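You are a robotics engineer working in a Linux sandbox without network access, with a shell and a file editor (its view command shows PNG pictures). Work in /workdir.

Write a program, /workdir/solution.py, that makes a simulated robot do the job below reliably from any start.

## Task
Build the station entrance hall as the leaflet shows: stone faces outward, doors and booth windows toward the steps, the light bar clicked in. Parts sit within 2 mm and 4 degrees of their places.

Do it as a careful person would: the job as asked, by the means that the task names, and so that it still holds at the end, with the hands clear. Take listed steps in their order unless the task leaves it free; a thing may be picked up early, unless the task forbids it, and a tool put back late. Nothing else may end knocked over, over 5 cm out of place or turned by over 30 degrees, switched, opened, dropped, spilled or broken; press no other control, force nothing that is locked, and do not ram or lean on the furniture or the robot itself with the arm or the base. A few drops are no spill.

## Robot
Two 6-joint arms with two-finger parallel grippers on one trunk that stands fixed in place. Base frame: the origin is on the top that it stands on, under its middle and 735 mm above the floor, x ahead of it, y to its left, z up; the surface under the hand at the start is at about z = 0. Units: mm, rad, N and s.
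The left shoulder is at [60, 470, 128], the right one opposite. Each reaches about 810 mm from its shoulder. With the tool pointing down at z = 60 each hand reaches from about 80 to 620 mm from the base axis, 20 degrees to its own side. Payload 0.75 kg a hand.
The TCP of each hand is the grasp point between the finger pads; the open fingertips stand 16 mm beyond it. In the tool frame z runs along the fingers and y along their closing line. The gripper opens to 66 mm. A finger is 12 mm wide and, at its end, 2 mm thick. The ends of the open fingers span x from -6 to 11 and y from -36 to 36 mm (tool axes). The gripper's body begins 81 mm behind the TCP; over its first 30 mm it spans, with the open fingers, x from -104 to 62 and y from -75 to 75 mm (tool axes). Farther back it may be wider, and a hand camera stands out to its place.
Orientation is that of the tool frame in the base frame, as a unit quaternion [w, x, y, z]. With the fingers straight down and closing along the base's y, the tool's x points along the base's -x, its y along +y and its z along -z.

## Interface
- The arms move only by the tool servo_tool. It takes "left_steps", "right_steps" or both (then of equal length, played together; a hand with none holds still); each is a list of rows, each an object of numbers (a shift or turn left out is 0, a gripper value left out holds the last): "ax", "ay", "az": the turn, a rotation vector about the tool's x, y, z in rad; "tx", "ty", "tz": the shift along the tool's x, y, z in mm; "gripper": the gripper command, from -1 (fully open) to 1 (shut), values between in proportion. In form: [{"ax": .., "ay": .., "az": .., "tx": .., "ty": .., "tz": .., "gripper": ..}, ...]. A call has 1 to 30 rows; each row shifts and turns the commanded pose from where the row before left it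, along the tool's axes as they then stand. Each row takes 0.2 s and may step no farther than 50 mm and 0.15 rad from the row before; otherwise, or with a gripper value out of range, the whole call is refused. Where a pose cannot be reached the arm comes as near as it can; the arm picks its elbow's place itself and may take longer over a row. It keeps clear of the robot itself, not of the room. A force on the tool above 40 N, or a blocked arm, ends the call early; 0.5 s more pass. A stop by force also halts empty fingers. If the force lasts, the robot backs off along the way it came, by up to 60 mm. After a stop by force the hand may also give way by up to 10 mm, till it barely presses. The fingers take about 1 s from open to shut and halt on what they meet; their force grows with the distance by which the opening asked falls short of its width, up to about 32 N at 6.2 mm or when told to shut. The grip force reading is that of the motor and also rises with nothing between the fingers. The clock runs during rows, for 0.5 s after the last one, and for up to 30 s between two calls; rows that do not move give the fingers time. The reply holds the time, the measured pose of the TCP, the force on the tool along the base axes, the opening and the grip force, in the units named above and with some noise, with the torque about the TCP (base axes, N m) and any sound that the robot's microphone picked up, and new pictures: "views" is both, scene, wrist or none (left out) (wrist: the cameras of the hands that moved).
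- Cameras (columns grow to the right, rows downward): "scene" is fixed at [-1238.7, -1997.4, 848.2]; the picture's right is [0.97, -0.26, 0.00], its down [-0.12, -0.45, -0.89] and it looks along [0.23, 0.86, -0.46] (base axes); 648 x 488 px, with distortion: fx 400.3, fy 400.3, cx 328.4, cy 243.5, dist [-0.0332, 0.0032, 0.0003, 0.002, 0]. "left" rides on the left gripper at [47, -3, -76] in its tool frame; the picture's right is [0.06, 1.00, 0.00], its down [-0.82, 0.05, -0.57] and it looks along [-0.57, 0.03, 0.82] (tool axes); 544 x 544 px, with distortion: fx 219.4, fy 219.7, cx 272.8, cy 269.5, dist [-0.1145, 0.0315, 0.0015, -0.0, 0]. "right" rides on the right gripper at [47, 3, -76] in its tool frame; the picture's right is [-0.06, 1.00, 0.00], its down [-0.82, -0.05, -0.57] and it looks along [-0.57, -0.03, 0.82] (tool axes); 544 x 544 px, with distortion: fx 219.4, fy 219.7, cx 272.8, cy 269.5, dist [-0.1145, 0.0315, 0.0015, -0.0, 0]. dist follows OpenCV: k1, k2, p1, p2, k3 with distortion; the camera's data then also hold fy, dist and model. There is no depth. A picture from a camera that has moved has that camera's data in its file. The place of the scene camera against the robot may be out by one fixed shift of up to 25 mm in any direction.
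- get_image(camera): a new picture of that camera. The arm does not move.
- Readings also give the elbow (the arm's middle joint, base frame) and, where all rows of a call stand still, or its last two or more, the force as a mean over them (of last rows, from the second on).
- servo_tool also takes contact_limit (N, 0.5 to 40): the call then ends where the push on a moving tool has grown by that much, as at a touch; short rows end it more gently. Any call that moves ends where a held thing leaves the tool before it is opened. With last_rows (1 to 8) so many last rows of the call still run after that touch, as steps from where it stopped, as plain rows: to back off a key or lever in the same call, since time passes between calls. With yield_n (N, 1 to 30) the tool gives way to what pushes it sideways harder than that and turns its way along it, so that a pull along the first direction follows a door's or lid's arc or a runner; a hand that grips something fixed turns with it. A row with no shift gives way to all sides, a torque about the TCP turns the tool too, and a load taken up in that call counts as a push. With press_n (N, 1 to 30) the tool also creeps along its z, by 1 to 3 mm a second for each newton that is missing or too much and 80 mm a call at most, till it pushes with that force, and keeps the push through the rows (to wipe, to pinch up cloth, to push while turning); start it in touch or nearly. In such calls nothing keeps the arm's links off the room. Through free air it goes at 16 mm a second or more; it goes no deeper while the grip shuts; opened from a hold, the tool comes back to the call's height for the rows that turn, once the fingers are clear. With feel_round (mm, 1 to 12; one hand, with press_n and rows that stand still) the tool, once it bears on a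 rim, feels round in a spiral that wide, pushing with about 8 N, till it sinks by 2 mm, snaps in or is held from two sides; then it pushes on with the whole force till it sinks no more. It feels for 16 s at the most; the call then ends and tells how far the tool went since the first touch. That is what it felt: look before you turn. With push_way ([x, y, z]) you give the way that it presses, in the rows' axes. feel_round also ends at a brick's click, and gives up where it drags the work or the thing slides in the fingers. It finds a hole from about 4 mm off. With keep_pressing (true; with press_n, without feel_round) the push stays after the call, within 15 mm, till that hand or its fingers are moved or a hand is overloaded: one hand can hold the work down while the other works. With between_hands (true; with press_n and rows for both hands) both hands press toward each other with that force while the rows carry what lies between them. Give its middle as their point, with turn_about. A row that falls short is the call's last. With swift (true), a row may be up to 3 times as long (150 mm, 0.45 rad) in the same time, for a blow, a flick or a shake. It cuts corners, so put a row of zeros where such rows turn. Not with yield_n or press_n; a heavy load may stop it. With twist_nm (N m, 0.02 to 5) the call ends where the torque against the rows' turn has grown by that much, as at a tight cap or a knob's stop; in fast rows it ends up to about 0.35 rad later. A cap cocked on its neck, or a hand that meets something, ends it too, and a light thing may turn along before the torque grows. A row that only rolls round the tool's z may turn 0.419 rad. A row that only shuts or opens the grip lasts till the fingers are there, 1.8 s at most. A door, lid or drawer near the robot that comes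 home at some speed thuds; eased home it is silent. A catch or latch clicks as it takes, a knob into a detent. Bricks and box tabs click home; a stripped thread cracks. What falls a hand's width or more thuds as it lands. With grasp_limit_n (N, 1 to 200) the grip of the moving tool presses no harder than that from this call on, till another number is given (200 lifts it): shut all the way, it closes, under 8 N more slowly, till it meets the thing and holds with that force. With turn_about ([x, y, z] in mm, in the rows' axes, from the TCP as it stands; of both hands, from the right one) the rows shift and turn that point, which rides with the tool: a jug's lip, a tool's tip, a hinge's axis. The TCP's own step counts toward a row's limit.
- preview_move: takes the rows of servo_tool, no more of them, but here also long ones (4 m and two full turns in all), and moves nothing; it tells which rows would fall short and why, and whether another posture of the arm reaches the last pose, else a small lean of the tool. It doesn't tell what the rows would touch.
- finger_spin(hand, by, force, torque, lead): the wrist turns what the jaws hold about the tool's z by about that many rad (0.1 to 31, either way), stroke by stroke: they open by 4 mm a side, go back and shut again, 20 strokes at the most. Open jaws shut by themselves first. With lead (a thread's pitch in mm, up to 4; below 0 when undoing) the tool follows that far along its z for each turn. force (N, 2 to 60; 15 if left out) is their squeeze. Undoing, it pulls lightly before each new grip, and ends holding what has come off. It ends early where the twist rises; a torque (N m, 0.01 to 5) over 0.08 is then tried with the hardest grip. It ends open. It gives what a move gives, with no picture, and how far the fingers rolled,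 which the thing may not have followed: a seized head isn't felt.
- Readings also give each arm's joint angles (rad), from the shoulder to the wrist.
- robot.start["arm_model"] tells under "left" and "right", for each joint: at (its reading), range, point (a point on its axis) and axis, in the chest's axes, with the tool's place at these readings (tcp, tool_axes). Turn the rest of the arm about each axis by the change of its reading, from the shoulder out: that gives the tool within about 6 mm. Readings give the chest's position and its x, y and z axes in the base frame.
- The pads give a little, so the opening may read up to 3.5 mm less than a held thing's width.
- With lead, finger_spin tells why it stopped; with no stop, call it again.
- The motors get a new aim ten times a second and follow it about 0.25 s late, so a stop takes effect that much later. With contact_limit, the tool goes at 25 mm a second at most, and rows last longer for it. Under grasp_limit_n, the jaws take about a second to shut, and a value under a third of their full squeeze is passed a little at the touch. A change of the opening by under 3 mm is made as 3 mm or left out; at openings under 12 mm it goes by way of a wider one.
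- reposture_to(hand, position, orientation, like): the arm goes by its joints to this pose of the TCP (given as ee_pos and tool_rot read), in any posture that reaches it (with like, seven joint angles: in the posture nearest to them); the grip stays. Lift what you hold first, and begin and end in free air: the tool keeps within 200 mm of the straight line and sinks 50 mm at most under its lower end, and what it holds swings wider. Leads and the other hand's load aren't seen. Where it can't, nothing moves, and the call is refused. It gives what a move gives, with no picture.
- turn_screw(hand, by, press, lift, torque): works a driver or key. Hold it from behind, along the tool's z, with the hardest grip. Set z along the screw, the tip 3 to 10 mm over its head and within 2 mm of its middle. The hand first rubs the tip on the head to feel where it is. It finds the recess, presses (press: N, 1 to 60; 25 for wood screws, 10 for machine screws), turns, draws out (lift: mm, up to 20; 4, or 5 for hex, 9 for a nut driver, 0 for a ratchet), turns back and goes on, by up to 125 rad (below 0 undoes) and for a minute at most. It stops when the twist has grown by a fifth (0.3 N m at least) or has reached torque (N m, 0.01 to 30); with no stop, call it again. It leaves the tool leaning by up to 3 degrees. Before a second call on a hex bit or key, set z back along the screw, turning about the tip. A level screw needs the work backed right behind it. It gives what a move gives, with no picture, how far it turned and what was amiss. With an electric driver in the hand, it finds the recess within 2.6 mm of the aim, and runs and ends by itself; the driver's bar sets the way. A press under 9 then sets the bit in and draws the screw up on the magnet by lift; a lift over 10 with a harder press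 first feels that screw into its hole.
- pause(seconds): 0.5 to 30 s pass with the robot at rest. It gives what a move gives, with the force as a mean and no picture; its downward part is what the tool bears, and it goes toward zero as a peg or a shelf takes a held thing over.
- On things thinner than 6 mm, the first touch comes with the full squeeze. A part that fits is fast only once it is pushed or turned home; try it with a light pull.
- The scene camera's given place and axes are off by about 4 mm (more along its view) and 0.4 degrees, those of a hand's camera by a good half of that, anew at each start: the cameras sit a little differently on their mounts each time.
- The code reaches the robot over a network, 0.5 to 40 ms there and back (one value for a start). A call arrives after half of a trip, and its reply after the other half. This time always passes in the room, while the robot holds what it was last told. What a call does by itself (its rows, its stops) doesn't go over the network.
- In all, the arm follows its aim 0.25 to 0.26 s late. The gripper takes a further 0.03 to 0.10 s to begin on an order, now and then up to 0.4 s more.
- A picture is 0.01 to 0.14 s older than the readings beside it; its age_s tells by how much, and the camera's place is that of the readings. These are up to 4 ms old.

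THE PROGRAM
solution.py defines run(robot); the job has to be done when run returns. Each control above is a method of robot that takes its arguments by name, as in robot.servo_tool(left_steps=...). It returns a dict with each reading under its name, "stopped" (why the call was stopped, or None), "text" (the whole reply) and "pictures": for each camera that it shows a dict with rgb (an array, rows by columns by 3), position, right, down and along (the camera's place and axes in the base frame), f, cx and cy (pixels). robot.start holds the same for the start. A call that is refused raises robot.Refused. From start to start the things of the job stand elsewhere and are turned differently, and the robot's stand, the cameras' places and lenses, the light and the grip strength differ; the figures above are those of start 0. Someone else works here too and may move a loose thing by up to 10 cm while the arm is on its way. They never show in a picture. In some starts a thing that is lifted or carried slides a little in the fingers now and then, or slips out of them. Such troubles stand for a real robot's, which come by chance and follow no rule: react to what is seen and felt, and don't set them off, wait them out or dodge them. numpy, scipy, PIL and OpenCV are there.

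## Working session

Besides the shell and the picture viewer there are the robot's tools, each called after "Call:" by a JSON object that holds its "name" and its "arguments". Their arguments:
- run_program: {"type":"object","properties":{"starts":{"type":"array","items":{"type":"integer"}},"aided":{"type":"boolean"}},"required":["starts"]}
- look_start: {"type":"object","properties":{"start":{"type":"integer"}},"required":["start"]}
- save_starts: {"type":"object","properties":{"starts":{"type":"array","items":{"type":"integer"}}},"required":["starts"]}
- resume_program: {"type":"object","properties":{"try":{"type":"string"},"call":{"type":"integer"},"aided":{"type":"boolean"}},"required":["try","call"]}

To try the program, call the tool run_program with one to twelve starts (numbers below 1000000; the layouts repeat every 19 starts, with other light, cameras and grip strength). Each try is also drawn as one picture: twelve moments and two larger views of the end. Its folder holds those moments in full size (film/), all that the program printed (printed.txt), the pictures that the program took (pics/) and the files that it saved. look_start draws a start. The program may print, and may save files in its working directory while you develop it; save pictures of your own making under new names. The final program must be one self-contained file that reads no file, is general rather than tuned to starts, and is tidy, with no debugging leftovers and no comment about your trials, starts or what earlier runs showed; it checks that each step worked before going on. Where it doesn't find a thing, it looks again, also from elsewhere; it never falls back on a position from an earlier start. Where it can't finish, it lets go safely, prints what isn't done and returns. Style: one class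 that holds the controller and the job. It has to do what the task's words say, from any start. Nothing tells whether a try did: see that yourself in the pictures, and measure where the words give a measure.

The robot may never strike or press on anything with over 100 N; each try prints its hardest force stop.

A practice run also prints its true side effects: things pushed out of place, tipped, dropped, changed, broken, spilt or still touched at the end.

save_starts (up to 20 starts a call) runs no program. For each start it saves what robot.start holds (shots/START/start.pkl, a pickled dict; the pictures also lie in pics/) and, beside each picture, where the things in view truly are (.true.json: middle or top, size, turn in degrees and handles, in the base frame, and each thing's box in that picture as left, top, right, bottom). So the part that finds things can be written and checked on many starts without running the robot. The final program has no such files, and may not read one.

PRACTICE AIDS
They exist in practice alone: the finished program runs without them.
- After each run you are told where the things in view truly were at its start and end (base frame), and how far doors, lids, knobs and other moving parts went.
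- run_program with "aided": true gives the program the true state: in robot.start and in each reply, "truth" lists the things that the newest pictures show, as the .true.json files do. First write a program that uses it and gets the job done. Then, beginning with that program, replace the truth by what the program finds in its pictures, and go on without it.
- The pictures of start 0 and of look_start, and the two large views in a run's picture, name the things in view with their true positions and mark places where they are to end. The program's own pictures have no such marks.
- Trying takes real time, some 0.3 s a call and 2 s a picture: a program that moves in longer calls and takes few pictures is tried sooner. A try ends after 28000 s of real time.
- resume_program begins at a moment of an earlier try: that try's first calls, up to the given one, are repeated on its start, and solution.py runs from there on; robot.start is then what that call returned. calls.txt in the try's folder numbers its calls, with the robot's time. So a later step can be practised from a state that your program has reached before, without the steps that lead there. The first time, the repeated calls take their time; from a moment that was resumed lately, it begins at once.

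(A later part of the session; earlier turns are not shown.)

```bash
cd /workdir && cat src/c_steps.py src/d_vision.py src/d_vision2.py
```

```text
# ----------------------------------------------------------- grips and steps

FINGER_GAP, HOVER = 6.0, 40.0
ASKEW = 35 * DEG  # a small part turns this far into fingers that have no room to meet it squarely
RESTS = [spin(v * np.pi / 2) for v in (0 * X, X, Y, -X, -Y)]  # upright and on each side
PAD = np.mgrid[-3:8.1:1.5, 0:1, 3.5:16:1.5].reshape(3, -1).T
DIAGONALS = ((X + Y) / np.sqrt(2), (X - Y) / np.sqrt(2))
# Where a part may be pinched: point, closing axes, width, the tips' reach past the point, cost.
PINCHES = {
    'bench': [((0, 0, 10), [X], 35, 3.5, 0), ((0, 0, 8), [Y], 14, 2, 2)],
    'booth': [((0, 0, 30), [X], 32, 6, 0), ((0, 0, 30), [Y], 20, 6, 0.5),
              ((0, 0, 16), [X], 30, 5, 2), ((0, 0, 16), [Y], 18, 5, 2)],
    'window wall': [((0, 0, 84), [Y], 7, 7, 0)],
    'door wall': [((0, 0, 84), [Y], 7, 7, 0)],
    'side wall': [((0, 0, 84), [Y], 7, 7, 0), ((0, 0, 70), [X], 46, 3, 4)],
    'column': [((0, 0, 86), [X, Y], 12, 6, 0), ((0, 0, 60), [X, Y], 12, 6, 4)],
    'ceiling frame': [((0, -14, 12), [Y], 16, 6, 0)],
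    'light bar': [((x, 0, 5), [Y], 13, 3, abs(x) / 14) for x in (0, -58, 58)],
    'roof': [((0, 0, 38), [X, Y], 32, 6, 0)],
    'turret': [((0, 0, 30), [X, Y], 28, 6, 0), ((0, 0, 17), [X, Y], 24, 6, 0.5)],
    'dome': [((0, 0, 8), [X, Y, *DIAGONALS], 24, 4, 0)]}


def grips_of(form):
    """The ways to hold a part, the handiest first; hold is the part's pose in the tool's frame."""
    if hasattr(form, 'grips'):
        return form.grips
    grips = []
    for point, axes, width, reach, cost in PINCHES[form.name]:
        pads = np.vstack([PAD + Y * side * (width / 2 - 1.5) for side in (-1, 1)])
        for axis, pitch, side, less in product(axes, np.arange(-180, 180, 10) * DEG, (1, -1), (0, 2.5, 5)):
            along = -spin(axis * pitch) @ Z
            R = np.c_[np.cross(side * axis, along), side * axis, along]
            G = frame(point - R @ (2.5, 0, 16 - reach + less), R)
            if (gap(form, carry(G, pads)) < 0).sum() < 12:
                continue
            turnable = max(form.high) < 45 and form is not DOME and axis is Y and abs(pitch) < 0.4
            for askew in (0, -1, 1)[:1 + 2 * turnable]:
                H, opening = upright(0, 0, 0, askew * ASKEW) @ G, min(width + 2 * FINGER_GAP + 14 * abs(askew), 66)
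                palm, *fingers = (gap(form, cloud([b])).min() for b in hand_bodies(H, opening))
                if palm > 6 and min(fingers) > 2:
                    grips.append(Record(hold=inverse(H), point=np.array(point), axis=side * axis, width=width, opening=opening,
                                        cost=cost + 3 * min(abs(pitch), 1) ** 2 + 0.6 * less + 6 * abs(askew)))
    form.grips = sorted(grips, key=lambda grip: grip.cost)
    return form.grips


def points_down(G):
    """Whether a tool comes from high enough, with its jaws level enough, to work on the table."""
    return G[2, 2] < -0.45 and abs(G[2, 1]) < 0.5


def squared(hold, grip):
    """A part's pose in the tool's frame once the flat pads have centred and squared it."""
    R = spin(np.cross(hold[:3, :3] @ grip.axis, Y)) @ hold[:3, :3]
    return frame(carry(hold, grip.point) * (1, 0, 1) - R @ grip.point, R)


def step(form, base, x, y, z, yaw=0, depth=SOCKET_DEPTH):
    """A part's place on the part below it; it enters its seat by depth."""
    return Record(form=form, base=base, place=upright(x, y, z, yaw * DEG), depth=depth)


STEPS = ([step(BENCH, PLATE, x, 18, -5) for x in (44.1, -44.1)]
         + [step(BOOTH, PLATE, 0, 30, -5), step(WINDOW_WALL, PLATE, 0, 50.1, -5, 180),
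            step(SIDE_WALL, PLATE, -80.3, 18, -5, -90), step(SIDE_WALL, PLATE, 80.3, 18, -5, 90),
            step(DOOR_WALL, PLATE, 0, -14.2, -5)]
         + [step(COLUMN, PLATE, x, -48.3, -5) for x in COLUMN_XS[::-1]]
         + [step(FRAME, PLATE, 0, 0, 95, depth=6), step(BAR, FRAME, 0, 19, 6, depth=11.3),
            step(ROOF, FRAME, 0, 0, 17.3, depth=4.7), step(TURRET, ROOF, 0, 0, 37.5, depth=6.3),
            step(DOME, TURRET, 0, 0, 36.4, depth=6.6)])


def site_of(step):
    """A step's place in the plate's frame."""
    below = [other for other in STEPS if other.form is step.base]
    return site_of(below[0]) @ step.place if below else step.place


def turns_of(form, T):
    return [T @ upright(0, 0, 0, 2 * np.pi * k / form.turns) for k in range(form.turns)]


def misfit(form, T, goal):
    """How far a part's foot is beside its goal at most, how far above it, and its tilt in degrees."""
    foot = form.box[::2] * (1, 1, 0) * (form is not DOME)
    way = carry(T, foot) - carry(goal, foot)
    return np.abs(way @ goal[:3, :2]).max(), way[:, 2].max(), np.arccos(min(T[:3, 2] @ goal[:3, 2], 1)) / DEG
# -------------------------------------------------------------------- vision

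COLUMNS = 544
LIGHTS = ((0.35, 0.75), (0.55, 1), (0.9, 1.05))  # on upright and on level faces: dim, usual, bright
SPAN = 8.0  # so many pixels along an edge count as one measurement


def project(lens, points):
    """The pixels of points given in the camera's frame."""
    fx, fy, cx, cy, k1, k2, p1, p2 = lens
    z = np.maximum(points[..., 2], 1e-3)
    x, y = points[..., 0] / z, points[..., 1] / z
    r = np.minimum(x * x + y * y, 9)
    g = 1 + r * (k1 + k2 * r)
    return np.stack([fx * (x * g + 2 * p1 * x * y + p2 * (r + 2 * x * x)) + cx,
                     fy * (y * g + p1 * (r + 2 * y * y) + 2 * p2 * x * y) + cy], -1)


def rays_of(lens, pixels):
    rays = np.concatenate([(pixels - lens[2:4]) / lens[:2], np.ones_like(pixels[..., :1])], -1)
    for _ in range(20):
        rays[..., :2] -= 0.9 * (project(lens, rays) - pixels) / lens[:2]
    return rays / np.linalg.norm(rays, axis=-1, keepdims=True)


def pick(image, pixels):
    pixels = pixels.astype(np.float32)
    return cv2.remap(image, pixels[..., 0], pixels[..., 1], cv2.INTER_CUBIC,
                     borderMode=cv2.BORDER_REPLICATE).astype(np.float32)


def outline(view, thing, others):
    """The edge points of a body that should show in a view, with their expected contrast."""
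    s, M = thing.shape, inverse(view.T) @ thing.T
    P = carry(M, s.points)
    front1, front2 = (((n @ M[:3, :3].T) * P).sum(1) < 0 for n in (s.n1, s.n2))
    uv = project(view.lens, P)
    k = np.flatnonzero(((front1 != front2) | (front1 & ((s.n1 * s.n2).sum(1) < 0.8))) & (P[:, 2] > 10)
                       & (uv.min(1) > 5) & (uv[:, 0] < COLUMNS - 6) & (uv[:, 1] < 440))
    P, uv, along = P[k], uv[k], s.along[k] @ M[:3, :3].T
    tangent = (project(view.lens, P + 0.1 * along) - uv) / 0.1
    length = np.linalg.norm(tangent, axis=1) + 1e-9
    normal = tangent[:, ::-1] * (-1, 1) / length[:, None]
    side = np.cross(P, along)
    side /= np.linalg.norm(side, axis=1, keepdims=True) + 1e-9
    rate = ((project(view.lens, P + 0.2 * side) - uv) * normal).sum(1, keepdims=True) / 0.2 + 1e-9
    probes = np.vstack([P + side / rate * d for d in (-1, 1, 0, -4, 4)])
    distance = np.linalg.norm(probes, axis=1)
    bodies = [thing] + [b for b in others if b is not thing] + view.screens
    rays = probes / distance[:, None] @ view.T[:3, :3].T
    hit = cast(bodies, view.T[:3, 3], rays)
    reach, who, stuff, distance, slant = (a.reshape(5, -1) for a in (*hit[:3], distance, -(rays * hit[3]).sum(1)))
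    dim, usual, bright = (shade(hit[2], hit[3], light).reshape(5, len(k), 3) for light in LIGHTS)
    contrast = usual[1] - usual[0]
    ok = ((reach[2] > distance[2] - 0.6) & (stuff != HIDDEN).all(0) & (who[:2] == 0).any(0)
          & ((who[:2] != 0).any(0) | (slant[:2] > 0.2).all(0)) & (length > 0.2) & (np.abs(contrast).max(1) > 12)
          & ((who[:2] == 0) | (reach[:2] > distance[2] - 1.5)).all(0))
    extremes = np.where((stuff[0] == stuff[1])[:, None], contrast, [dim[1] - bright[0], bright[1] - dim[0]])
    extremes *= (stuff[:2] != ANY).all(0)[:, None]
    return Record(view=view, thing=thing, index=k[ok], points=s.points[k[ok]], uv=uv[ok],
                  normal=normal[ok], extremes=extremes[:, ok], gain=(side * rate)[ok], depth=P[ok, 2],
                  span=np.minimum(length[ok], SPAN) / SPAN)


def find_edges(line, reach, count=4):
    """Adds to an outline the offsets and strengths of the edges found across it."""
    steps = np.arange(-reach - 1.5, reach + 1.6, 0.5)
    across = line.uv[:, None] + steps[:, None] * line.normal[:, None]
    tangent = line.normal[:, None, ::-1] * (1, -1)
    profile = sum(pick(line.view.image, across + s * tangent) for s in (-1, 0, 1)) / 3
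    light = (np.maximum(profile, 0) / 255) ** 2.2
    after, before = light[:, 3:] + light[:, 2:-1], light[:, 1:-2] + light[:, :-3]
    slope = np.linalg.norm(after - before, axis=2) * (np.einsum('nkc,enc->enk', after - before, line.extremes) >= 0).any(0)
    a, b, c = slope[:, :-2], slope[:, 1:-1], slope[:, 2:]
    strength = b * 58 * ((after + before).mean(2)[:, 1:-1] / 4 + 0.004) ** -0.545
    strength *= (b > a) & (b >= c) & (strength > 5)
    place = steps[2:-3] + 0.25 + 0.25 * np.clip((a - c) / np.minimum(a - 2 * b + c, -1e-6), -2, 2)
    best = np.argsort(-strength, 1)[:, :count]
    line.offsets = np.take_along_axis(place, best, 1)
    line.strengths = np.minimum(np.abs(np.take_along_axis(strength, best, 1)), 60) ** 1.5
    return line


def agreement(line, M, sigma):
    """Each outline point's miss in pixels and its weight, with the body at M in the camera."""
    P = carry(M, line.points)
    miss = line.offsets - ((line.gain * P).sum(1) * line.depth / P[:, 2])[:, None]
    weight = line.strengths * np.exp(-0.5 * (miss / sigma) ** 2)
    total = weight.sum(1)
    return (weight * miss).sum(1) / (total + 1e-9), total / (total + 40)


def leverage(line, item):
    """How far a nudge of the line's body, or of its view, moves each point across the outline."""
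    P, g = carry(line.thing.T, line.points), line.gain @ line.view.T[:3, :3].T
    return np.c_[g, np.cross(P - item.T[:3, 3], g)] * (1 if item is line.thing else -1)


def fit(views, things, others):
    """Moves the views, and the things that are free, till outlines and pictures agree.

    The search across the outlines begins as wide as the poses are in doubt and then narrows. Each view
    and thing gets the count of its measurements, the share of them that were found, and its covariance.
    """
    free = [item for item in views + things if item.info is not None]
    slot = {id(item): slice(6 * i, 6 * i + 6) for i, item in enumerate(free)}
    world = list({id(b): b for b in things + others}.values())
    for scale in (1, 0.4, 0.16, 0.06):
        lines = [line for view in views for thing in things for line in [outline(view, thing, world)] if len(line.uv)]
        for line in lines:
            line.free = [item for item in (line.thing, line.view) if item.info is not None]
            spread = sum(((J @ np.linalg.inv(item.info)) * J).sum(1).mean()
                         for item in line.free for J in [leverage(line, item)])
            line.sigma = scale * min(np.sqrt(spread), 7)
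            find_edges(line, max(round(2 * line.sigma), 3))
        for shrink in (1, 0.75, 0.55):
            H, pull = np.zeros((6 * len(free),) * 2), np.zeros(6 * len(free))
            for item in free:
                H[slot[id(item)], slot[id(item)]] = item.info
                pull[slot[id(item)]] = item.info @ offset(item.prior, item.T)
            for line in lines:
                sigma = max(line.sigma, 1.3) * shrink
                line.miss, line.weight = agreement(line, inverse(line.view.T) @ line.thing.T, sigma)
                J = np.zeros((len(line.uv), len(pull)))
                for item in line.free:
                    J[:, slot[id(item)]] = leverage(line, item)
                weighted = J.T * line.span * line.weight / sigma ** 2
                H += weighted @ J
                pull += weighted @ line.miss
            step = np.linalg.solve(H, pull)
            for item in free:
                item.T = nudge(item.T, step[slot[id(item)]])
        if all(line.sigma <= 1.3 for line in lines):
            break
    spread = np.linalg.inv(H)
    for item in views + things:
        own = [line for line in lines if item is line.thing or item is line.view]
        item.count = sum(line.span.sum() for line in own)
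        item.share = sum(line.span @ line.weight for line in own) / max(item.count, 1)
        item.spread = spread[slot[id(item)], slot[id(item)]] if item.info is not None else None
    return lines

# Searching goes by colour: a pose scores where its pixels fit the part better than they fit
# what is known to stand there. Colours are binned by red/green, blue/green and brightness.

TONE_LOW, TONE_STEP, TONE_BINS = np.array([-0.9, -0.9, 2.5]), np.array([0.03, 0.03, 0.1]), (60, 42, 32)
STRANGE = 5.0
ROWS = 400
# What is known is rendered in cells of two by two pixels; CELLS holds each pixel's cell.
CELL_CENTRES = np.stack(np.meshgrid(np.arange(0.5, COLUMNS, 2), np.arange(0.5, ROWS, 2)), -1).reshape(-1, 2)
CELLS = (np.arange(ROWS)[:, None] // 2 * (COLUMNS // 2) + np.arange(COLUMNS) // 2).ravel()


def tone(rgb):
    r, g, b = np.moveaxis(np.log(rgb + 4.0), -1, 0)
    return np.stack([r - g, b - g, (r + g + b) / 3], -1)


def facing(normal_z):
    return (normal_z > 0.25).astype(int) + (normal_z > 0.7)


def oddness_table():
    """How odd each binned colour is for each stuff, on an upright, a sloping and a level face."""
    tones = TONE_LOW + (np.indices(TONE_BINS).reshape(3, -1).T + 0.5) * TONE_STEP
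    table = np.zeros((len(COLOURS), 3, len(tones)), np.float32)
    for stuff, (level, shadow) in product(range(len(COLOURS)), enumerate((1, 0.45, 0))):
        usual = tone(COLOURS[stuff])
        hue = 0.035 + 0.03 * shadow + 0.13 * np.abs(usual[:2]).max() + 0.05 * max(4.5 - usual[2], 0)
        miss = tones - usual - shadow * np.array([0.01, -0.08, -0.66])
        miss /= np.c_[np.full((len(miss), 2), hue), np.where(miss[:, 2] < 0, 0.45, 0.2 + 0.15 * shadow)]
        table[stuff, level] = np.minimum(2.5 * np.log1p((miss ** 2).sum(1) / 3) + 0.5 * shadow, STRANGE)
    table[ANY] = 1.5
    return table


ODDNESS = oddness_table()


def digest(view, bodies):
    """Renders the known bodies into a view and bins its colours, freed of their cast."""
    view.rays = (rays_of(view.lens, CELL_CENTRES) @ view.T[:3, :3].T).astype(np.float32)
    view.reach = np.full(len(view.rays), np.inf, np.float32)
    view.stuff, view.level = np.zeros((2, len(view.rays)), np.int8)
    paint(view, view.screens + bodies)
    tones = tone(view.image[:ROWS])
    plain = np.isin(view.stuff, (MAT, TABLE))
    tints = (tones[::2, ::2].reshape(-1, 3) - tone(COLOURS)[view.stuff])[plain]
    tints = tints[(np.abs(tints) < (0.2, 0.16, 0.6)).all(1)]
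    tones -= np.median(tints, 0) + (0, 0, 0.02) if len(tints) > 2000 else 0
    view.bins = np.ravel_multi_index(np.moveaxis(((tones - TONE_LOW) / TONE_STEP).astype(int), -1, 0),
                                     TONE_BINS, 'clip').ravel().astype(np.int32)


def paint(view, bodies):
    reach, _, stuff, normal = cast(bodies, view.T[:3, 3], view.rays)
    k = reach < view.reach
    view.reach[k], view.stuff[k], view.level[k] = reach[k], stuff[k], facing(normal[k, 2])
    view.odd = None


def sight(view, points):
    """The pixel's index for points in the camera's frame, and whether nothing known hides them."""
    u, v = np.moveaxis((project(view.lens.astype(np.float32), points) + 0.5).astype(int), -1, 0)
    inside = (points[..., 2] > 10) & (u >= 0) & (u < COLUMNS) & (v >= 0) & (v < ROWS)
    pixel = (v * COLUMNS + u) * inside
    distance = np.sqrt(np.einsum('...i,...i', points, points))
    return pixel, inside & (distance < view.reach[CELLS[pixel]] + 6), distance


def oddness(view):
    """How odd each pixel is for the known bodies at it or next to it, lit or in shadow."""
    if view.odd is None:
        view.odd, width = STRANGE, COLUMNS // 2
        for step in (0, -1, 1, -width, width):
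            cell = np.clip(CELLS + step, 0, len(view.stuff) - 1)
            lit, shaded = (ODDNESS[view.stuff[cell], level, view.bins] for level in (view.level[cell], 0))
            view.odd = np.minimum(view.odd, np.minimum(lit, shaded + 0.5) + 0.5 * bool(step))
    return view.odd


def evidence(views, form, poses, thin=1):
    """For each pose of a shape, how much better it explains the views, and its area in them."""
    points, normals, stuffs, areas = (a[::thin] for a in vars(form.skin).values())
    gain, area = np.zeros((2, len(poses)))
    level = facing(poses[:, 2, :3] @ normals.T)
    for view in views:
        M = (inverse(view.T) @ poses).astype(np.float32)
        middle = M[:, :3, :3] @ form.middle + M[:, :3, 3]
        k = np.flatnonzero((middle[:, 2] > 0) & (middle[:, 1] < middle[:, 2]) & ((middle ** 2).sum(1) < 520 ** 2))
        turn = M[k, :3, :3].transpose(0, 2, 1)
        P = points.astype(np.float32) @ turn + M[k, None, :3, 3]
        pixel, seen, distance = sight(view, P)
        slant = np.maximum(-np.einsum('...i,...i', P, normals.astype(np.float32) @ turn), 0) / distance
        weight = seen * slant * areas * thin * (view.lens[0] / np.maximum(distance, 100)) ** 2
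        gain[k] += (weight * (oddness(view)[pixel] - ODDNESS[stuffs, level[k], view.bins[pixel]])).sum(1)
        area[k] += weight.sum(1)
    return gain, area


def promise(views, form, points):
    """How well the colours seen at each point speak for a shape there."""
    best = ODDNESS[np.unique(form.skin.stuffs)].min((0, 1))
    total, count = np.zeros((2, len(points)))
    for view in views:
        pixel, seen, distance = sight(view, carry(inverse(view.T), points).astype(np.float32))
        seen &= distance < 520
        total += seen * (oddness(view)[pixel] - best[view.bins[pixel]] - 1)
        count += seen
    return np.maximum(total / (count + 1.5), 0)


def marks(views, thing):
    """Two votes on a part: that its front is where it is taken to be, and that it has red doors.

    The booth's front has the windows; a wall's stone face has light pediments over the upper windows.
    """
    if thing.shape is BOOTH:
        return np.subtract(*evidence(views, BOOTH, np.array([thing.T, thing.T @ HALF_TURN]))[0]) / 100, 0
    if 'wall' not in thing.shape.name:
        return 0, 0
    bays, votes = BAYS[np.abs(BAYS) < thing.shape.high[0]], np.zeros(2)
    spots = ((-3, 87.5), (3, 87.5), (-15.3, 87.5), (15.3, 87.5), (-4, 29), (4, 29))
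    for view, side in product(views, (-1, 1)):
        M = inverse(view.T) @ thing.T
        P = carry(M, [[(x + dx, 3.2 * side, z) for dx, z in spots] for x in bays])
        _, seen, distance = sight(view, P)
        red, _, light = tone(pick(view.image, project(view.lens, P))).T
        weight = np.maximum(-side * P[:, 0] @ M[:3, 1] / distance[:, 0] - 0.3, 0)
        relief = light[:2].mean(0) - light[2:4].mean(0)
        votes += (-side * (weight * seen[:, :4].all(1)) @ np.clip(relief / 0.06 - 1, -1, 1),
                  (weight * seen[:, 4:].all(1) * (np.abs(bays) < 40)) @ np.clip(red[4:].mean(0) / 0.2 - 1, -1, 1))
    return votes


def spun(poses, turns, form):
    """Poses turned about the shape's middle by rotation vectors in world axes."""
    result = poses.copy()
    result[:, :3, :3] = Rotation.from_rotvec(turns).as_matrix() @ poses[:, :3, :3]
    result[:, :3, 3] += (poses[:, :3, :3] - result[:, :3, :3]) @ form.middle
    return result


def jittered(poses, spread, random):
    """Poses nudged at random with this covariance."""
    x = random.multivariate_normal(np.zeros(6), spread, len(poses))
    result = poses.copy()
    result[:, :3, :3] = Rotation.from_rotvec(x[:, 3:]).as_matrix() @ poses[:, :3, :3]
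    result[:, :3, 3] += x[:, :3]
    return result


def evolve(poses, rate, vary, rounds=14, keep=24):
    """Improves poses by varying the best of them, by less and less; returns the best one."""
    scores = rate(poses, 5)
    poses = poses[np.argsort(-scores)[:keep * 6]]
    scores = rate(poses, 1)
    for scale in np.geomspace(1, 0.12, rounds):
        best = np.argsort(-scores)[:max(int(keep * scale), 5)]
        young = vary(poses[np.resize(best, 130)], scale)
        poses, scores = np.vstack([poses[best], young]), np.r_[scores[best], rate(young, 1)]
    return poses[scores.argmax()]
```

```bash
cd /workdir && cat src/e_control.py src/f_plan.py
```

```text
# ---------------------------------------------------------------- controller

# Spreads of an arm's errors: joint zeros, sag per N m, the shoulder's pose, the camera's mount.
ARM_SPREADS = np.r_[[3 * DEG] * 6, [0.3 * DEG] * 6, 3, 3, 4, [0.4 * DEG] * 3, [2.5] * 3, [0.3 * DEG] * 3]
# The first sight of the plate fixes the world's frame, so both shoulders may be off together.
COMMON_ERROR = np.zeros((3, 48))
COMMON_ERROR[0, [12, 36]] = COMMON_ERROR[1, [13, 37]] = 40
COMMON_ERROR[2, [17, 41, 36]] = np.array([1, 1, -2 * SHOULDER['left'][1]]) * 5 * DEG
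ERROR_PRIOR = np.diag(np.tile(ARM_SPREADS, 2) ** 2) + COMMON_ERROR.T @ COMMON_ERROR
JOINT_LEVERS = np.array([450, 450, 350, 200, 250, 100])
MARGINS = (18, 8)
EASY = 3.0  # the cost below which a grip counts as easy
MODEL_NOISE = np.linalg.inv(tightness(0.25, 0.06))
STIFFNESS = np.array([43, 265, 227, 10, 37, 10]) * 1100.0  # of the joints, in N mm per rad
# How tightly a placed part keeps its pose; how a held one does, if it sits firm and if it has slid.
SOCKET_SLACK, STOREY_SLACK = tightness((0.35, 0.35, 0.2), (0.6, 0.6, 0.3)), tightness((1.5, 1.5, 0.4), (0.2, 0.2, 0.4))
FIRM, SLID = tightness((1, 0.35, 1), (0.5, 1.5, 0.35)), tightness((4, 0.5, 4), (0.8, 7, 0.5))
PECKS = [0 * X, 0 * X] + [spin(Z * k * 2.4) @ Y * (1 + 0.06 * k) for k in range(10)]
HOMES = {'right': frame((270, -430, 260), downward(0)),
         'left': frame((250, 400, 260), downward(-40 * DEG, 20 * DEG))}
# Where to look for the plate; bearing, slant and distance of the looks at it; spots and bearings of a survey.
PLATE_LOOKS = ((330, -250), (330, -420), (330, -80), (220, -250))
CALIBRATION_LOOKS = {'right': ((0, 10, 330), (60, 20, 290), (120, 0, 270), (170, -15, 270), (60, -20, 280),
                               (-30, 20, 280), (-80, 0, 260)),
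                     'left': ((-65, 35, 390), (-45, 45, 370), (-85, 50, 360))}
SURVEYS = {'right': ((250, -480, 0), (440, -470, -30), (130, -280, 60), (120, -80, 60), (270, -30, 30), (430, -40, 60)),
           'left': ((130, 110, -60), (280, 130, -90), (440, 130, -30), (380, 40, -90))}


class Trouble(Exception):
    """A step did not work."""


class Builder:
    """Drives the robot and builds the hall."""

    def __init__(self, robot):
        self.robot = robot
        self.random = np.random.default_rng(1)
        self.errors, self.doubt, self.fixes = np.zeros(48), ERROR_PRIOR, []
        self.arms = [Record(name=name, slot=slice(24 * i, 24 * i + 24), aim=None, held=None, hold=None)
                     for i, name in enumerate(HANDS)]
        self.right, self.left = self.arms
        self.read(robot.start)
        for arm in self.arms:
            picture = robot.start['pictures'][arm.name]
            u, _, v = np.linalg.svd(np.c_[picture['right'], picture['down'], picture['along']])
            arm.mount = inverse(chain(arm.name, arm.q)[0]) @ frame(picture['position'], u @ v)
            arm.lens = np.r_[picture['f'], picture['fy'], picture['cx'], picture['cy'], picture['dist'][:4]]
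        self.scenery = [body(form, np.eye(4)) for form in ROOM]
        self.plate, self.keep_out, self.things, self.views, self.mirages = None, [], [], [], {}

    # ---- readings and calibration

    def read(self, reply):
        """Takes in a reply; the joint angles are sharpened by the pose that comes with them."""
        self.reply = reply
        for arm in self.arms:
            q = np.delete(reply[arm.name + '_joint angles'], 2) * JOINT_SIGNS[arm.name]
            turn = Rotation.from_quat(np.roll(reply[arm.name + '_tool_rot'], -1)).as_matrix()
            T, points, axes = chain(arm.name, q)
            J = jacobian(points, axes, T[:3, 3])
            weighted = J.T @ tightness(0.08, 0.05)
            miss = offset(frame(reply[arm.name + '_ee_pos'], turn), T)
            arm.q = q + np.linalg.solve(weighted @ J + np.eye(6) / 0.0004 ** 2, weighted @ miss)
            arm.aim = arm.q if arm.aim is None else arm.aim
            arm.opening = reply[arm.name + '_grip_width']
            arm.force = np.array(reply[arm.name + '_contact_force'])
            if arm.held is not None:
                arm.held.T = self.tool(arm) @ arm.hold

    def shoulder_error(self, arm):
        return nudge(frame(SHOULDER[arm.name]), self.errors[arm.slot][12:18]) @ frame(-SHOULDER[arm.name])

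    def joint_error(self, arm, q):
        return self.errors[arm.slot][:6] + self.errors[arm.slot][6:12] * gravity_torques(arm.name, q)

    def tool(self, arm, q=None):
        """Where the tool truly is at these joint readings."""
        q = arm.q if q is None else q
        return self.shoulder_error(arm) @ chain(arm.name, q + self.joint_error(arm, q))[0]

    def eye(self, arm):
        """The camera's pose in the tool's frame."""
        return nudge(arm.mount, self.errors[arm.slot][18:])

    def readings_for(self, arm, T):
        """The joint readings at which the tool is truly at T, or None out of range."""
        q = joints_of(arm.name, inverse(self.shoulder_error(arm)) @ T)
        if q is None:
            return None
        q = q - self.joint_error(arm, q - self.joint_error(arm, q))
        q[5] = (q[5] + np.pi) % (2 * np.pi) - np.pi
        return q if ((q > JOINT_LOW) & (q < JOINT_HIGH)).all() else None

    def camera(self, arm, q):
        """The camera's pose at these readings and how it depends on the arm's errors."""
        B = self.shoulder_error(arm)
        T, points, axes = chain(arm.name, q + self.joint_error(arm, q))
        T = B @ T
        C = T @ self.eye(arm)
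        J = jacobian(carry(B, points), axes @ B[:3, :3].T, C[:3, 3])
        rates = np.zeros((6, len(self.errors)))
        rates[:, arm.slot] = np.hstack([J, J * gravity_torques(arm.name, q), lever(SHOULDER[arm.name], C),
                                        np.kron(np.eye(2), T[:3, :3])])
        return C, rates

    def learn(self, view):
        """Refits the arms' errors, given one more view whose true pose has been found."""
        seen = np.linalg.inv(view.spread) - view.info
        place = nudge(view.T, np.linalg.solve(seen + 1e-4 * np.eye(6), view.info @ offset(view.T, view.prior)))
        self.fixes.append((view.arm, view.q, place, np.linalg.solve(np.eye(6) + seen @ MODEL_NOISE, seen)))
        early = sum(arm is view.arm for arm, *_ in self.fixes) < 6
        for _ in range(3 if early else 1):
            H = np.linalg.inv(ERROR_PRIOR)
            pull = -H @ self.errors
            for arm, q, T, info in self.fixes:
                C, J = self.camera(arm, q)
                miss = offset(T, C)
                weighted = J.T @ info / (1 if early else 1 + miss @ info @ miss / 60)
                H, pull = H + weighted @ J, pull + weighted @ miss
            self.doubt = np.linalg.inv(H)
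            self.errors = self.errors + self.doubt @ pull
        for fixture in self.scenery[:len(ROOM)]:
            fixture.T = self.shoulder_error(self.right)

    def blank(self, arm, q):
        """The view that an arm's camera has at these readings, still without a picture."""
        C, J = self.camera(arm, q)
        screens = [b for each in self.arms for b in self.limbs(each, q if each is arm else each.q, each.opening)]
        return Record(arm=arm, q=q, lens=arm.lens, T=C, prior=C, screens=screens,
                      info=np.linalg.inv(J @ self.doubt @ J.T + 4 * MODEL_NOISE))

    def snap(self, arm):
        view = self.blank(arm, arm.q)
        view.image = self.robot.get_image(camera=arm.name)['pictures'][arm.name]['rgb']
        return view

    # ---- motion

    def rows(self, arm, poses, stretch=1):
        """The steps of the tool that lead its command through these poses."""
        rows, T = [], chain(arm.name, arm.aim)[0]
        for pose in poses:
            way = offset(pose, T)
            n = int(max(np.linalg.norm(way[:3]) / 48, np.linalg.norm(way[3:]) / 0.145) / stretch) + 1
            for _ in range(n):
                row = np.r_[way[:3] @ T[:3, :3], way[3:] @ T[:3, :3]] / n
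                rows.append(dict(zip(('tx', 'ty', 'tz', 'ax', 'ay', 'az'), row.tolist())))
                T = nudge(T, way / n)
        return rows

    def send(self, arm, aims, rest=0, **options):
        """Plays joint aims as rows; returns why the robot stopped early, if it did."""
        rows = self.rows(arm, [chain(arm.name, aim)[0] for aim in aims])
        rows += [{'tz': 0.0}] * rest
        for i in range(0, len(rows), 30):
            self.read(self.robot.servo_tool(**{arm.name + '_steps': rows[i:i + 30]}, **options))
            if 'out of reach' in self.reply['text']:
                arm.aim = arm.q + FRICTION_MIDDLE
                raise Trouble('the arm fell short')
            if self.reply['stopped']:
                break
        arm.aim = aims[-1] if len(aims) else arm.aim
        return self.reply['stopped']

    def follow(self, arm, path, rest=0, touching=False, **options):
        """Leads the joints along a path of readings, each ahead by the lag that friction causes."""
        aims, at, aim, lead = [], arm.q, arm.aim, arm.aim - arm.q
        for q in path:
            moves = np.abs(q - at) > 0.05 * DEG
            lead = np.where(moves, FRICTION_MIDDLE + np.sign(q - at) * FRICTION_BAND, lead)
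            aim, at = np.where(moves, q + lead, aim), np.where(moves, q, at)
            aims.append(aim)
        stopped = self.send(arm, aims, rest, **options)
        if stopped:
            arm.aim = arm.q + FRICTION_MIDDLE
        elif not touching:
            lag = arm.aim - arm.q
            lag = np.where(moves, lag + 0.6 * (lead - lag), lag)
            arm.aim = arm.q + np.clip(lag, FRICTION_MIDDLE - 1.3 * FRICTION_BAND,
                                      FRICTION_MIDDLE + 1.3 * FRICTION_BAND)
        return stopped

    def straight(self, arm, start, goal, step=30):
        """The readings along a straight way of the tool, or None where they leave the range."""
        way = offset(goal, start)
        n = int(max(np.linalg.norm(way[:3]) / step, np.linalg.norm(way[3:]) / (step * 0.004))) + 1
        path = [self.readings_for(arm, nudge(start, way * (i + 1) / n)) for i in range(n)]
        return None if any(q is None for q in path) else path

    def glide(self, arm, goal, step=30, **options):
        path = self.straight(arm, self.tool(arm), goal, step)
        if path is None:
            raise Trouble('a pose is out of reach')
        return self.follow(arm, path, **options)

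    def swing(self, arm, goal, **options):
        q = self.readings_for(arm, goal)
        if q is None:
            raise Trouble('a pose is out of reach')
        n = int(max(np.abs(q - arm.q).max() / 0.13, np.linalg.norm(offset(goal, self.tool(arm))[:3]) / 35)) + 1
        return self.follow(arm, list(np.linspace(arm.q, q, n + 1)[1:]), **options)

    def grip(self, arm, opening, **options):
        order = float(np.clip(1 - opening / 33, -1, 1))
        self.read(self.robot.servo_tool(**{arm.name + '_steps': [{'gripper': order}]}, **options))


    # ---- planning

    def limbs(self, arm, q, opening):
        """The hand and the forearm as bodies, at these readings."""
        B = self.shoulder_error(arm)
        T, points, axes = chain(arm.name, q + self.joint_error(arm, q))
        forearm = frame(points[3], np.c_[np.cross(axes[4], axes[3]), axes[4], axes[3]])
        return hand_bodies(B @ T, opening) + [body(LOWER_ARM, B @ forearm)]

    def obstacles(self, arm, but=None, things=None):
        other = self.other(arm)
        return (self.scenery + self.keep_out + self.limbs(other, other.q, other.opening)
                + [thing for thing in things or self.things if thing is not but and thing is not arm.held])

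    def room(self, arm, path, opening=None):
        """The clearance of the arm, and of what it holds, at each of these readings."""
        clouds = []
        for q in path:
            bodies = self.limbs(arm, q, arm.opening if opening is None else opening)
            clouds.append(cloud(bodies + ([body(arm.held.shape, bodies[0].T @ arm.hold)] if arm.held else [])))
        return clearance(np.array(clouds), self.obstacles(arm))

    def leg(self, arm, a, b, margin):
        """Readings from one stop to the next, closer together where it is tight; None if it is too tight.

        From an end to a stop above it the tool rises before it bends aside, and only has to keep its clearance.
        """
        if a.end is b.end:
            rise = a.rise + b.rise
            path = [self.readings_for(arm, shifted(a.end, rise * (t ** 2.5, t ** 2.5, t)))
                    for t in np.linspace(0, 1, int(np.abs(rise).sum() / 9) + 2)]
            if any(q is None for q in path):
                return None
            path = np.array(path[::-1] if a.rise.any() else path)
        else:
            path = np.linspace(a.q, b.q, int(np.abs(b.q - a.q) @ JOINT_LEVERS / 22) + 2)
        moves = np.abs(np.diff(path, axis=0))
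        way = np.r_[0, np.cumsum(moves @ JOINT_LEVERS)] * (a.end is not b.end)
        need = np.minimum(margin, np.minimum(a.room + 0.15 * way, b.room + 0.15 * (way[-1] - way)) - 1.5)
        if len(path) > 3 and (self.room(arm, path[3::6]) < need[3::6]).any():
            return None
        room = self.room(arm, path)
        if (room < need).any():
            return None
        times = np.maximum(moves @ JOINT_LEVERS / np.clip(3 * room[1:], 20, 75), moves.max(1) / 0.14)
        times = np.r_[0, np.cumsum(times + 1e-6)]
        ticks = np.linspace(0, times[-1], int(times[-1]) + 2)[1:]
        return list(np.array([np.interp(ticks, times, joint) for joint in path.T]).T) + [b.q]

    def routes(self, arm, start, goal):
        """Clear ways between two sets of readings, by way of stops above them; roomy and short ones first."""
        ends, legs = [], {}
        for q in (start, goal):
            T = self.tool(arm, q)
            backs = (0, 70, 150) if nearness(T[:3, 3], SHOULDER[arm.name]) > 270 else (0, -40, -100)
            rises = [Z * up + inward(arm.name, T) * back for up, back in product((25, 70, 120, 190), backs)]
            stops = [Record(q=q, rise=0 * Z, end=T)]
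            stops += [Record(q=via, rise=rise, end=T) for rise in rises for via in [self.readings_for(arm, shifted(T, rise))]
                      if via is not None and np.abs(via - q).max() < 1.5]
            for stop, room in zip(stops, self.room(arm, [stop.q for stop in stops])):
                stop.room = room
            ends.append([stop for stop in stops if stop.q is q or stop.room > 8])
        ways = [[ends[0][0], a, b, ends[1][0]] for a, b in product(*ends)]
        ways.sort(key=lambda way: (np.abs(np.diff([stop.q for stop in way], axis=0)) @ JOINT_LEVERS).sum())
        for margin, way in product(MARGINS, ways):
            pairs = {(id(a), id(b), margin): (a, b, margin) for a, b in zip(way, way[1:]) if a is not b}
            for key in sorted(pairs, key=lambda key: key not in legs):
                if key not in legs:
                    legs[key] = self.leg(arm, *pairs[key])
                if legs[key] is None:
                    break
            else:
                yield [q for key in pairs for q in legs[key]]

    def allowed(self, arm, path):
        """Whether the robot finds that this path from here keeps clear of its own body."""
        picks = np.unique((np.linspace(0, 1, 28) ** 1.3 * (len(path) - 1)).round().astype(int))
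        poses = [chain(arm.name, path[i] + FRICTION_MIDDLE)[0] for i in picks]
        rows = self.rows(arm, [shifted(T, inward(arm.name, T) * min(1.5 * i, 6)) for i, T in enumerate(poses)], 20)
        try:
            return 'every row is in reach' in self.robot.preview_move(**{arm.name + '_steps': rows})['text']
        except self.robot.Refused:
            return True

    def travel(self, arm, goal, then=()):
        """Takes the arm to these readings by a clear way; False if there is none."""
        for path in islice(self.routes(arm, arm.q, goal), 3):
            if self.allowed(arm, path + list(then)):
                if self.follow(arm, path):
                    raise Trouble('the arm was stopped on its way: ' + self.reply['stopped'])
                return True
        return False

    def viewpoints(self, arm, target, distances, bearing=None, slants=(0, 20, 40)):
        """Readings from which the hand's camera sees the target, with the camera's place."""
        toward = np.arctan2(*(target - SHOULDER[arm.name])[1::-1])
        for distance, slant, turn in product(distances, slants, (0, -40, 40, -80, 80, -130, 130)):
            R = downward((toward if bearing is None else bearing) + turn * DEG, slant * DEG)
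            sight = np.array([0, -0.55, 1]) / np.hypot(0.55, 1)
            T = frame(target - R @ carry(self.eye(arm), sight * distance), R)
            q = self.readings_for(arm, T)
            if q is not None:
                yield q, carry(T, self.eye(arm)[:3, 3])
```

```bash
cd /workdir && cat src/g_find.py src/h_survey.py
```

```text
    # ---- finding things

    def floor(self, points):
        """The height of the table, the mat or the plate under these points."""
        if self.plate is None:
            return np.full(points.shape[:-1], MAT_TOP)
        heights, local = np.zeros(points.shape[:-1]), carry(inverse(self.plate.T), points)[..., :2]
        for s, top in ((MAT_BOARD, MAT_TOP), (PLATE, PLATE_TOP)):
            heights[((local > s.low[:2]) & (local < s.high[:2])).all(-1)] = top
        return heights

    def grounded(self, form, poses):
        """These poses, raised or lowered till the shape touches the floor."""
        probes = form.probes[::len(form.probes) // 150 + 1]
        points = np.vstack([probes, form.corners]) @ poses[:, :3, :3].transpose(0, 2, 1) + poses[:, None, :3, 3]
        poses[:, 2, 3] -= (points[..., 2] - self.floor(points)).min(1)
        return poses

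    def search(self, views, form, spots, rest, wrong):
        """The pose on the floor near these spots, and away from the wrong places, that best explains the views.

        The shape is tried lying as in the rotation rest and leaning from there; without rest, upright.
        """
        rng, size, n = self.random, form.high - form.low, 1200
        poses = spun(np.tile(frame() if rest is None else frame(R=rest), (n, 1, 1)), rng.uniform(0, 7, (n, 1)) * Z, form)
        inner = form.middle + 0.8 * (rng.choice(form.skin.points, n) - form.middle)
        poses[:, :3, 3] = rng.choice(spots, n) - (poses[:, :3, :3] @ inner[..., None])[..., 0]

        def vary(parents, scale):
            m = len(parents)
            turns = rng.normal(size=(m, 3)) * scale * 12 / (size.max() * 0.4 + 25)
            turns[:, :2] *= 0.6 * (rng.random((m, 1)) < 0.4) * (rest is not None)
            turns[:, 2] += (rng.random(m) < 0.15) * rng.integers(1, 4, m) * np.pi / 2
            young = spun(parents, turns, form)
            young[:, :2, 3] += rng.normal(size=(m, 2)) * rng.random((m, 1)) * scale * (6 + size.max() / 10)
            return self.grounded(form, young)

        def rate(poses, thin):
            middles = poses[:, :3, :3] @ form.middle + poses[:, :3, 3]
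            return evidence(views, form, poses, thin)[0] - 1e6 * (nearness(middles, wrong) < 20)

        return evolve(self.grounded(form, poses), rate, vary)

    def likely_spots(self, views, form, near, wrong):
        """Places on the floor, drawn by how well their colours speak for the shape."""
        spots = np.mgrid[-20:560:5.0, -700:400:5.0, 0:1].reshape(3, -1).T
        spots = spots[(nearness(spots, wrong) > 25) & (near is None or nearness(spots, near) < 20 + max(form.high))]
        if not len(spots):
            return spots
        spots[:, 2] = self.floor(spots)
        hope = np.max([promise(views, form, spots + Z * h) for h in {7, max(0.6 * form.high[2], 7)}], 0) ** 3
        return self.random.choice(spots, 500, p=hope / hope.sum()) if hope.any() else spots[:0]

    def find_plate(self, view):
        """Looks for the base plate in a view, and sets up the work board around it."""
        wrong = []
        digest(view, self.scenery + [body(MAT_EVERYWHERE, frame())])
        for _ in range(4):
            spots = self.likely_spots([view], PLATE, None, wrong)
            if not len(spots):
                break
            T = self.search([view], PLATE, spots, None, wrong)
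            self.plate = body(PLATE, T, place=T)
            self.scenery += [body(form, T) for form in BOARD] + [self.plate]
            if self.align(view) and np.linalg.norm(carry(view.prior @ inverse(view.T), T[:3, 3]) - T[:3, 3]) < 50:
                self.learn(view)
                return True
            view.T = view.prior
            self.plate, self.scenery = None, self.scenery[:len(ROOM)]
            wrong += list(carry(T, np.mgrid[-75:76:25, -50:51:25, 0:1].reshape(3, -1).T))
        return False

    def align(self, view):
        """Finds where a view was truly taken from, by what is known to be in it; False if it can't."""
        spread = np.linalg.inv(view.info)
        doubt = np.sqrt(np.trace(spread[3:, 3:]) + np.trace(spread[:3, :3]) / 300 ** 2)
        known = [self.plate] + [thing for thing in self.things if thing.done or view.arm is self.left]
        if doubt > 1.2 * DEG:
            def vary(parents, scale):
                slips = self.random.multivariate_normal(np.zeros(6), spread, len(parents))
                return np.array([view.T @ inverse(nudge(view.T, x * scale * 0.4)) for x in slips]) @ parents

            blind = Record(**vars(view))
            digest(blind, self.scenery[:len(ROOM) + 1])
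            blind.reach[blind.stuff != HIDDEN] = np.inf
            seeming = evolve(vary(np.tile(self.plate.T, (2500, 1, 1)), 2.5),
                             lambda poses, thin: evidence([blind], PLATE, poses, thin)[0], vary)
            view.T = self.plate.T @ inverse(seeming) @ view.T
            fit([view], [self.plate], self.scenery + self.things)
            fit([view], known, self.scenery + self.things)
        fit([view], known, self.scenery + self.things)
        return view.share > (0.7 if doubt > 1.2 * DEG else 0.6) and view.count > 25

    def register(self, view):
        """Learns from a view where it shows enough of what is known."""
        if self.align(view):
            self.learn(view)
        else:
            view.T = view.prior

    def refine(self, views, thing, info):
        """Fits a loose thing's pose to views that are taken as true."""
        thing.prior, thing.info = thing.T, info
        fit([Record(**dict(vars(view), info=None)) for view in views], [thing], self.scenery + self.things)
        thing.info = None
        if thing.T[2, 2] > np.cos(3 * DEG):
            level = frame(thing.T[:3, 3], spin(Z * heading(thing.T)))
            thing.T = shifted(level, (thing.T[:3, :3] - level[:3, :3]) @ thing.shape.middle)

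    def appraise(self, views, form, T):
        """A part fitted to digested views from this pose, with a merit from 0 to about 1."""
        thing, level = body(form, T, done=False, racked=False), T[2, 2] > 0.9999
        self.refine(views, thing, tightness((4, 4, 1), (0.05, 0.05, 6) if level else 6))
        front, doors = marks(views, thing)
        if front < -0.25 * level:
            thing.T = thing.T @ HALF_TURN
        if form is DOME:
            thing.T = thing.T @ upright(0, 0, 0, np.arctan2(-thing.T[2, 0], thing.T[2, 1] + 1e-9))
        (gain,), (area,) = evidence(views, form, thing.T[None])
        plausible = gain > max((0.5 if form is BAR else 0.9) * area, 300) and (doors > 0) == (form is DOOR_WALL)
        afloat = max(abs(thing.T[2, 3] - self.grounded(form, thing.T[None].copy())[0, 2, 3]) - 3, 0)
        thing.merit = plausible * (thing.share + 0.05 * (gain / (area + 1) - 2) + 0.07 * level - 0.03 * afloat)
        return thing

    def locate(self, views, form, guess=None, wrong=(), strict=False):
        """One more part of this shape in the digested views, near the guessed pose if there is one; or None."""
        wrong, near = list(wrong), None if guess is None else carry(guess, form.middle)
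        racks = [self.plate.T @ upright(x, y, MAT_TOP - PLATE_TOP) for w, _, x, y in RACKS
                 if abs(2 * form.high[0] - w) < 1 and form.high[2] > 90]
        tries = []
        for T in sorted(racks, key=lambda T: -evidence(views, form, T[None])[0][0])[:2] if guess is None else [guess]:
            tries.append(self.appraise(views, form, T))
            if tries[-1].merit > (0.45 if guess is None else 0.65) and max(form.high) > 50:
                tries[-1].racked = guess is None
                return tries[-1]
        rests = [spin(v * np.pi / 2) for v in (0 * X, X, 2 * X, Y, -X, -Y)[:{1: 6, 2: 4}.get(form.turns, 3)]]
        for _ in range(3 if near is None and not strict else 1):
            spots = self.likely_spots(views, form, near, wrong)
            for rest in ([None] + rests) * bool(len(spots)):
                tries.append(self.appraise(views, form, self.search(views, form, spots, rest, wrong)))
                if tries[-1].merit > 0.8 and near is None:
                    break
            best = max(tries, key=lambda thing: thing.merit, default=None)
            if best is None or best.merit > (0.72 if strict else 0.46):
                return best
            wrong += [carry(thing.T, form.middle) for thing in tries]
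        return None

    # ---- looking

    def other(self, arm):
        return self.left if arm is self.right else self.right

    def park(self, arm):
        home = self.readings_for(arm, HOMES[arm.name])
        if np.abs(home - arm.q).max() > 0.1 and not self.travel(arm, home):
            raise Trouble(f'the {arm.name} arm has no clear way back')

    def look(self, arm, target, distances, bearing=None, slants=(0, 20, 40), apart=(), blockers=()):
        """A view of the target from a free place that is apart from others, or None."""
        self.park(self.other(arm))
        for q, place in self.viewpoints(arm, target, distances, bearing, slants):
            sightline = (target - place) / np.linalg.norm(target - place)
            hidden = cast(blockers, place, sightline[None])[0][0] < sightline @ (target - place)
            if not hidden and nearness(place, apart) > 90 and self.room(arm, [q])[0] > 12 and self.travel(arm, q):
                view = self.snap(arm)
                if self.plate is not None:
                    self.register(view)
                return view
        return None

    def calibrate(self, arm, need):
        """Looks at the plate from several sides, till the arm's errors are known."""
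        looks = CALIBRATION_LOOKS[arm.name]
        for tries, (bearing, slant, distance) in enumerate(looks * 2):
            if tries >= len(looks) and sum(fix[0] is arm for fix in self.fixes) >= need:
                break
            distance += 35 * (tries >= len(looks))
            view = self.look(arm, self.plate.T[:3, 3], distance + np.array([0, 40, 90]), bearing * DEG, (slant, slant + 15))
            self.views += [view] * (view is not None)
        if sum(fix[0] is arm for fix in self.fixes) < need:
            raise Trouble(f'the {arm.name} camera cannot be set against the plate')

    def set_up(self):
        """Finds the plate, calibrates both arms on it, and finds the parts."""
        self.keep_out = [body(UNSEEN, frame())]
        self.park(self.left)
        for x, y in PLATE_LOOKS:
            view = self.look(self.right, np.array([x, y, 0]), (380, 340), 0)
            if view is not None and self.find_plate(view):
                break
        else:
            raise Trouble('the base plate is not in sight')
        self.calibrate(self.right, 6)
        self.survey(self.right, 0)
        self.calibrate(self.left, 3)
        if self.missing():
            self.survey(self.left, 0)
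        self.keep_out = []

    def missing(self):
        """The shapes of the parts that are not accounted for, the largest first."""
        forms = [s.form for s in STEPS]
        for thing in self.things:
            del forms[[form is thing.shape for form in forms].index(True)]
        return sorted(forms, key=lambda form: -form.skin.areas.sum())

    def survey(self, arm, turn):
        """Looks over an arm's side of the table, and takes in the missing parts that show."""
        for x, y, bearing in SURVEYS[arm.name]:
            view = self.look(arm, np.array([x, y, 0]), (280, 320, 370), (bearing + turn) * DEG)
            self.views += [view] * (view is not None)
        self.take_in(self.views)

    def take_in(self, views):
        for view in views:
            digest(view, self.scenery + self.things)
        for strict in (True, False):
            for form in self.missing():
                thing = self.locate(views, form, None, self.mirages.get(form.name, []), strict)
                if thing is not None:
                    self.things.append(thing)
                    for view in views:
                        paint(view, [thing])

    def forget(self, thing):
        self.things = [other for other in self.things if other is not thing]

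    def inspect(self, thing):
        """Looks at a loose part from close by; returns it as it is found now, or None."""
        form, views = thing.shape, []
        middle = carry(thing.T, form.middle)
        distances = np.array([130, 170, 220]) + 0.6 * max(form.high)
        arms = sorted(self.arms, key=lambda arm: nearness(middle, SHOULDER[arm.name]) - 120 * (arm is self.right))
        for arm, slants in ((arms[0], (10, 30, -15)), (arms[0], (-15, 10, 30, 50)), (arms[1], (30, 10, 50))):
            if len(views) < 2:
                face = thing.T[:3, 1] * np.sign(thing.T[:3, 1] @ (middle - SHOULDER[arm.name]))
                bearing = np.arctan2(face[1], face[0]) if form is BOOTH and not views else None
                view = self.look(arm, middle, distances, bearing, slants, [v.T[:3, 3] for v in views],
                                 [other for other in self.things if other is not thing])
                views += [view] * (view is not None)
        self.forget(thing)
        for view in views:
            digest(view, self.scenery + self.things)
        found = self.locate(views, form, thing.T) if views else None
        if found is None and views:
            found = self.locate(views, form)
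        if found is None:
            self.mirages[form.name] = [middle] + self.mirages.get(form.name, [])[:1]
        else:
            if 'wall' in form.name and found.T[:3, 1] @ thing.T[:3, 1] < -0.9:
                found.T = found.T @ HALF_TURN
            self.things.append(found)
        return found

    def loose(self, form):
        """A loose part of this shape, just seen from close by; the table is searched for it if need be."""
        searches = [(arm, turn) for turn in (0, 50, -50) for arm in self.arms]
        while True:
            for _ in range(3):
                things = [thing for thing in self.things if thing.shape is form and not thing.done]
                if things:
                    thing = min(things, key=lambda t: nearness(t.T[:3, 3], SHOULDER['right']))
                    thing = thing if thing.racked else self.inspect(thing)
                    if thing is not None:
                        thing.racked = False
                        return thing
            if not searches:
                raise Trouble(f'the {form.name} is not in sight')
            arm, turn = searches.pop(0)
            self.views = self.views[-8:] * (len(searches) < 5)
            self.survey(arm, turn)
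```

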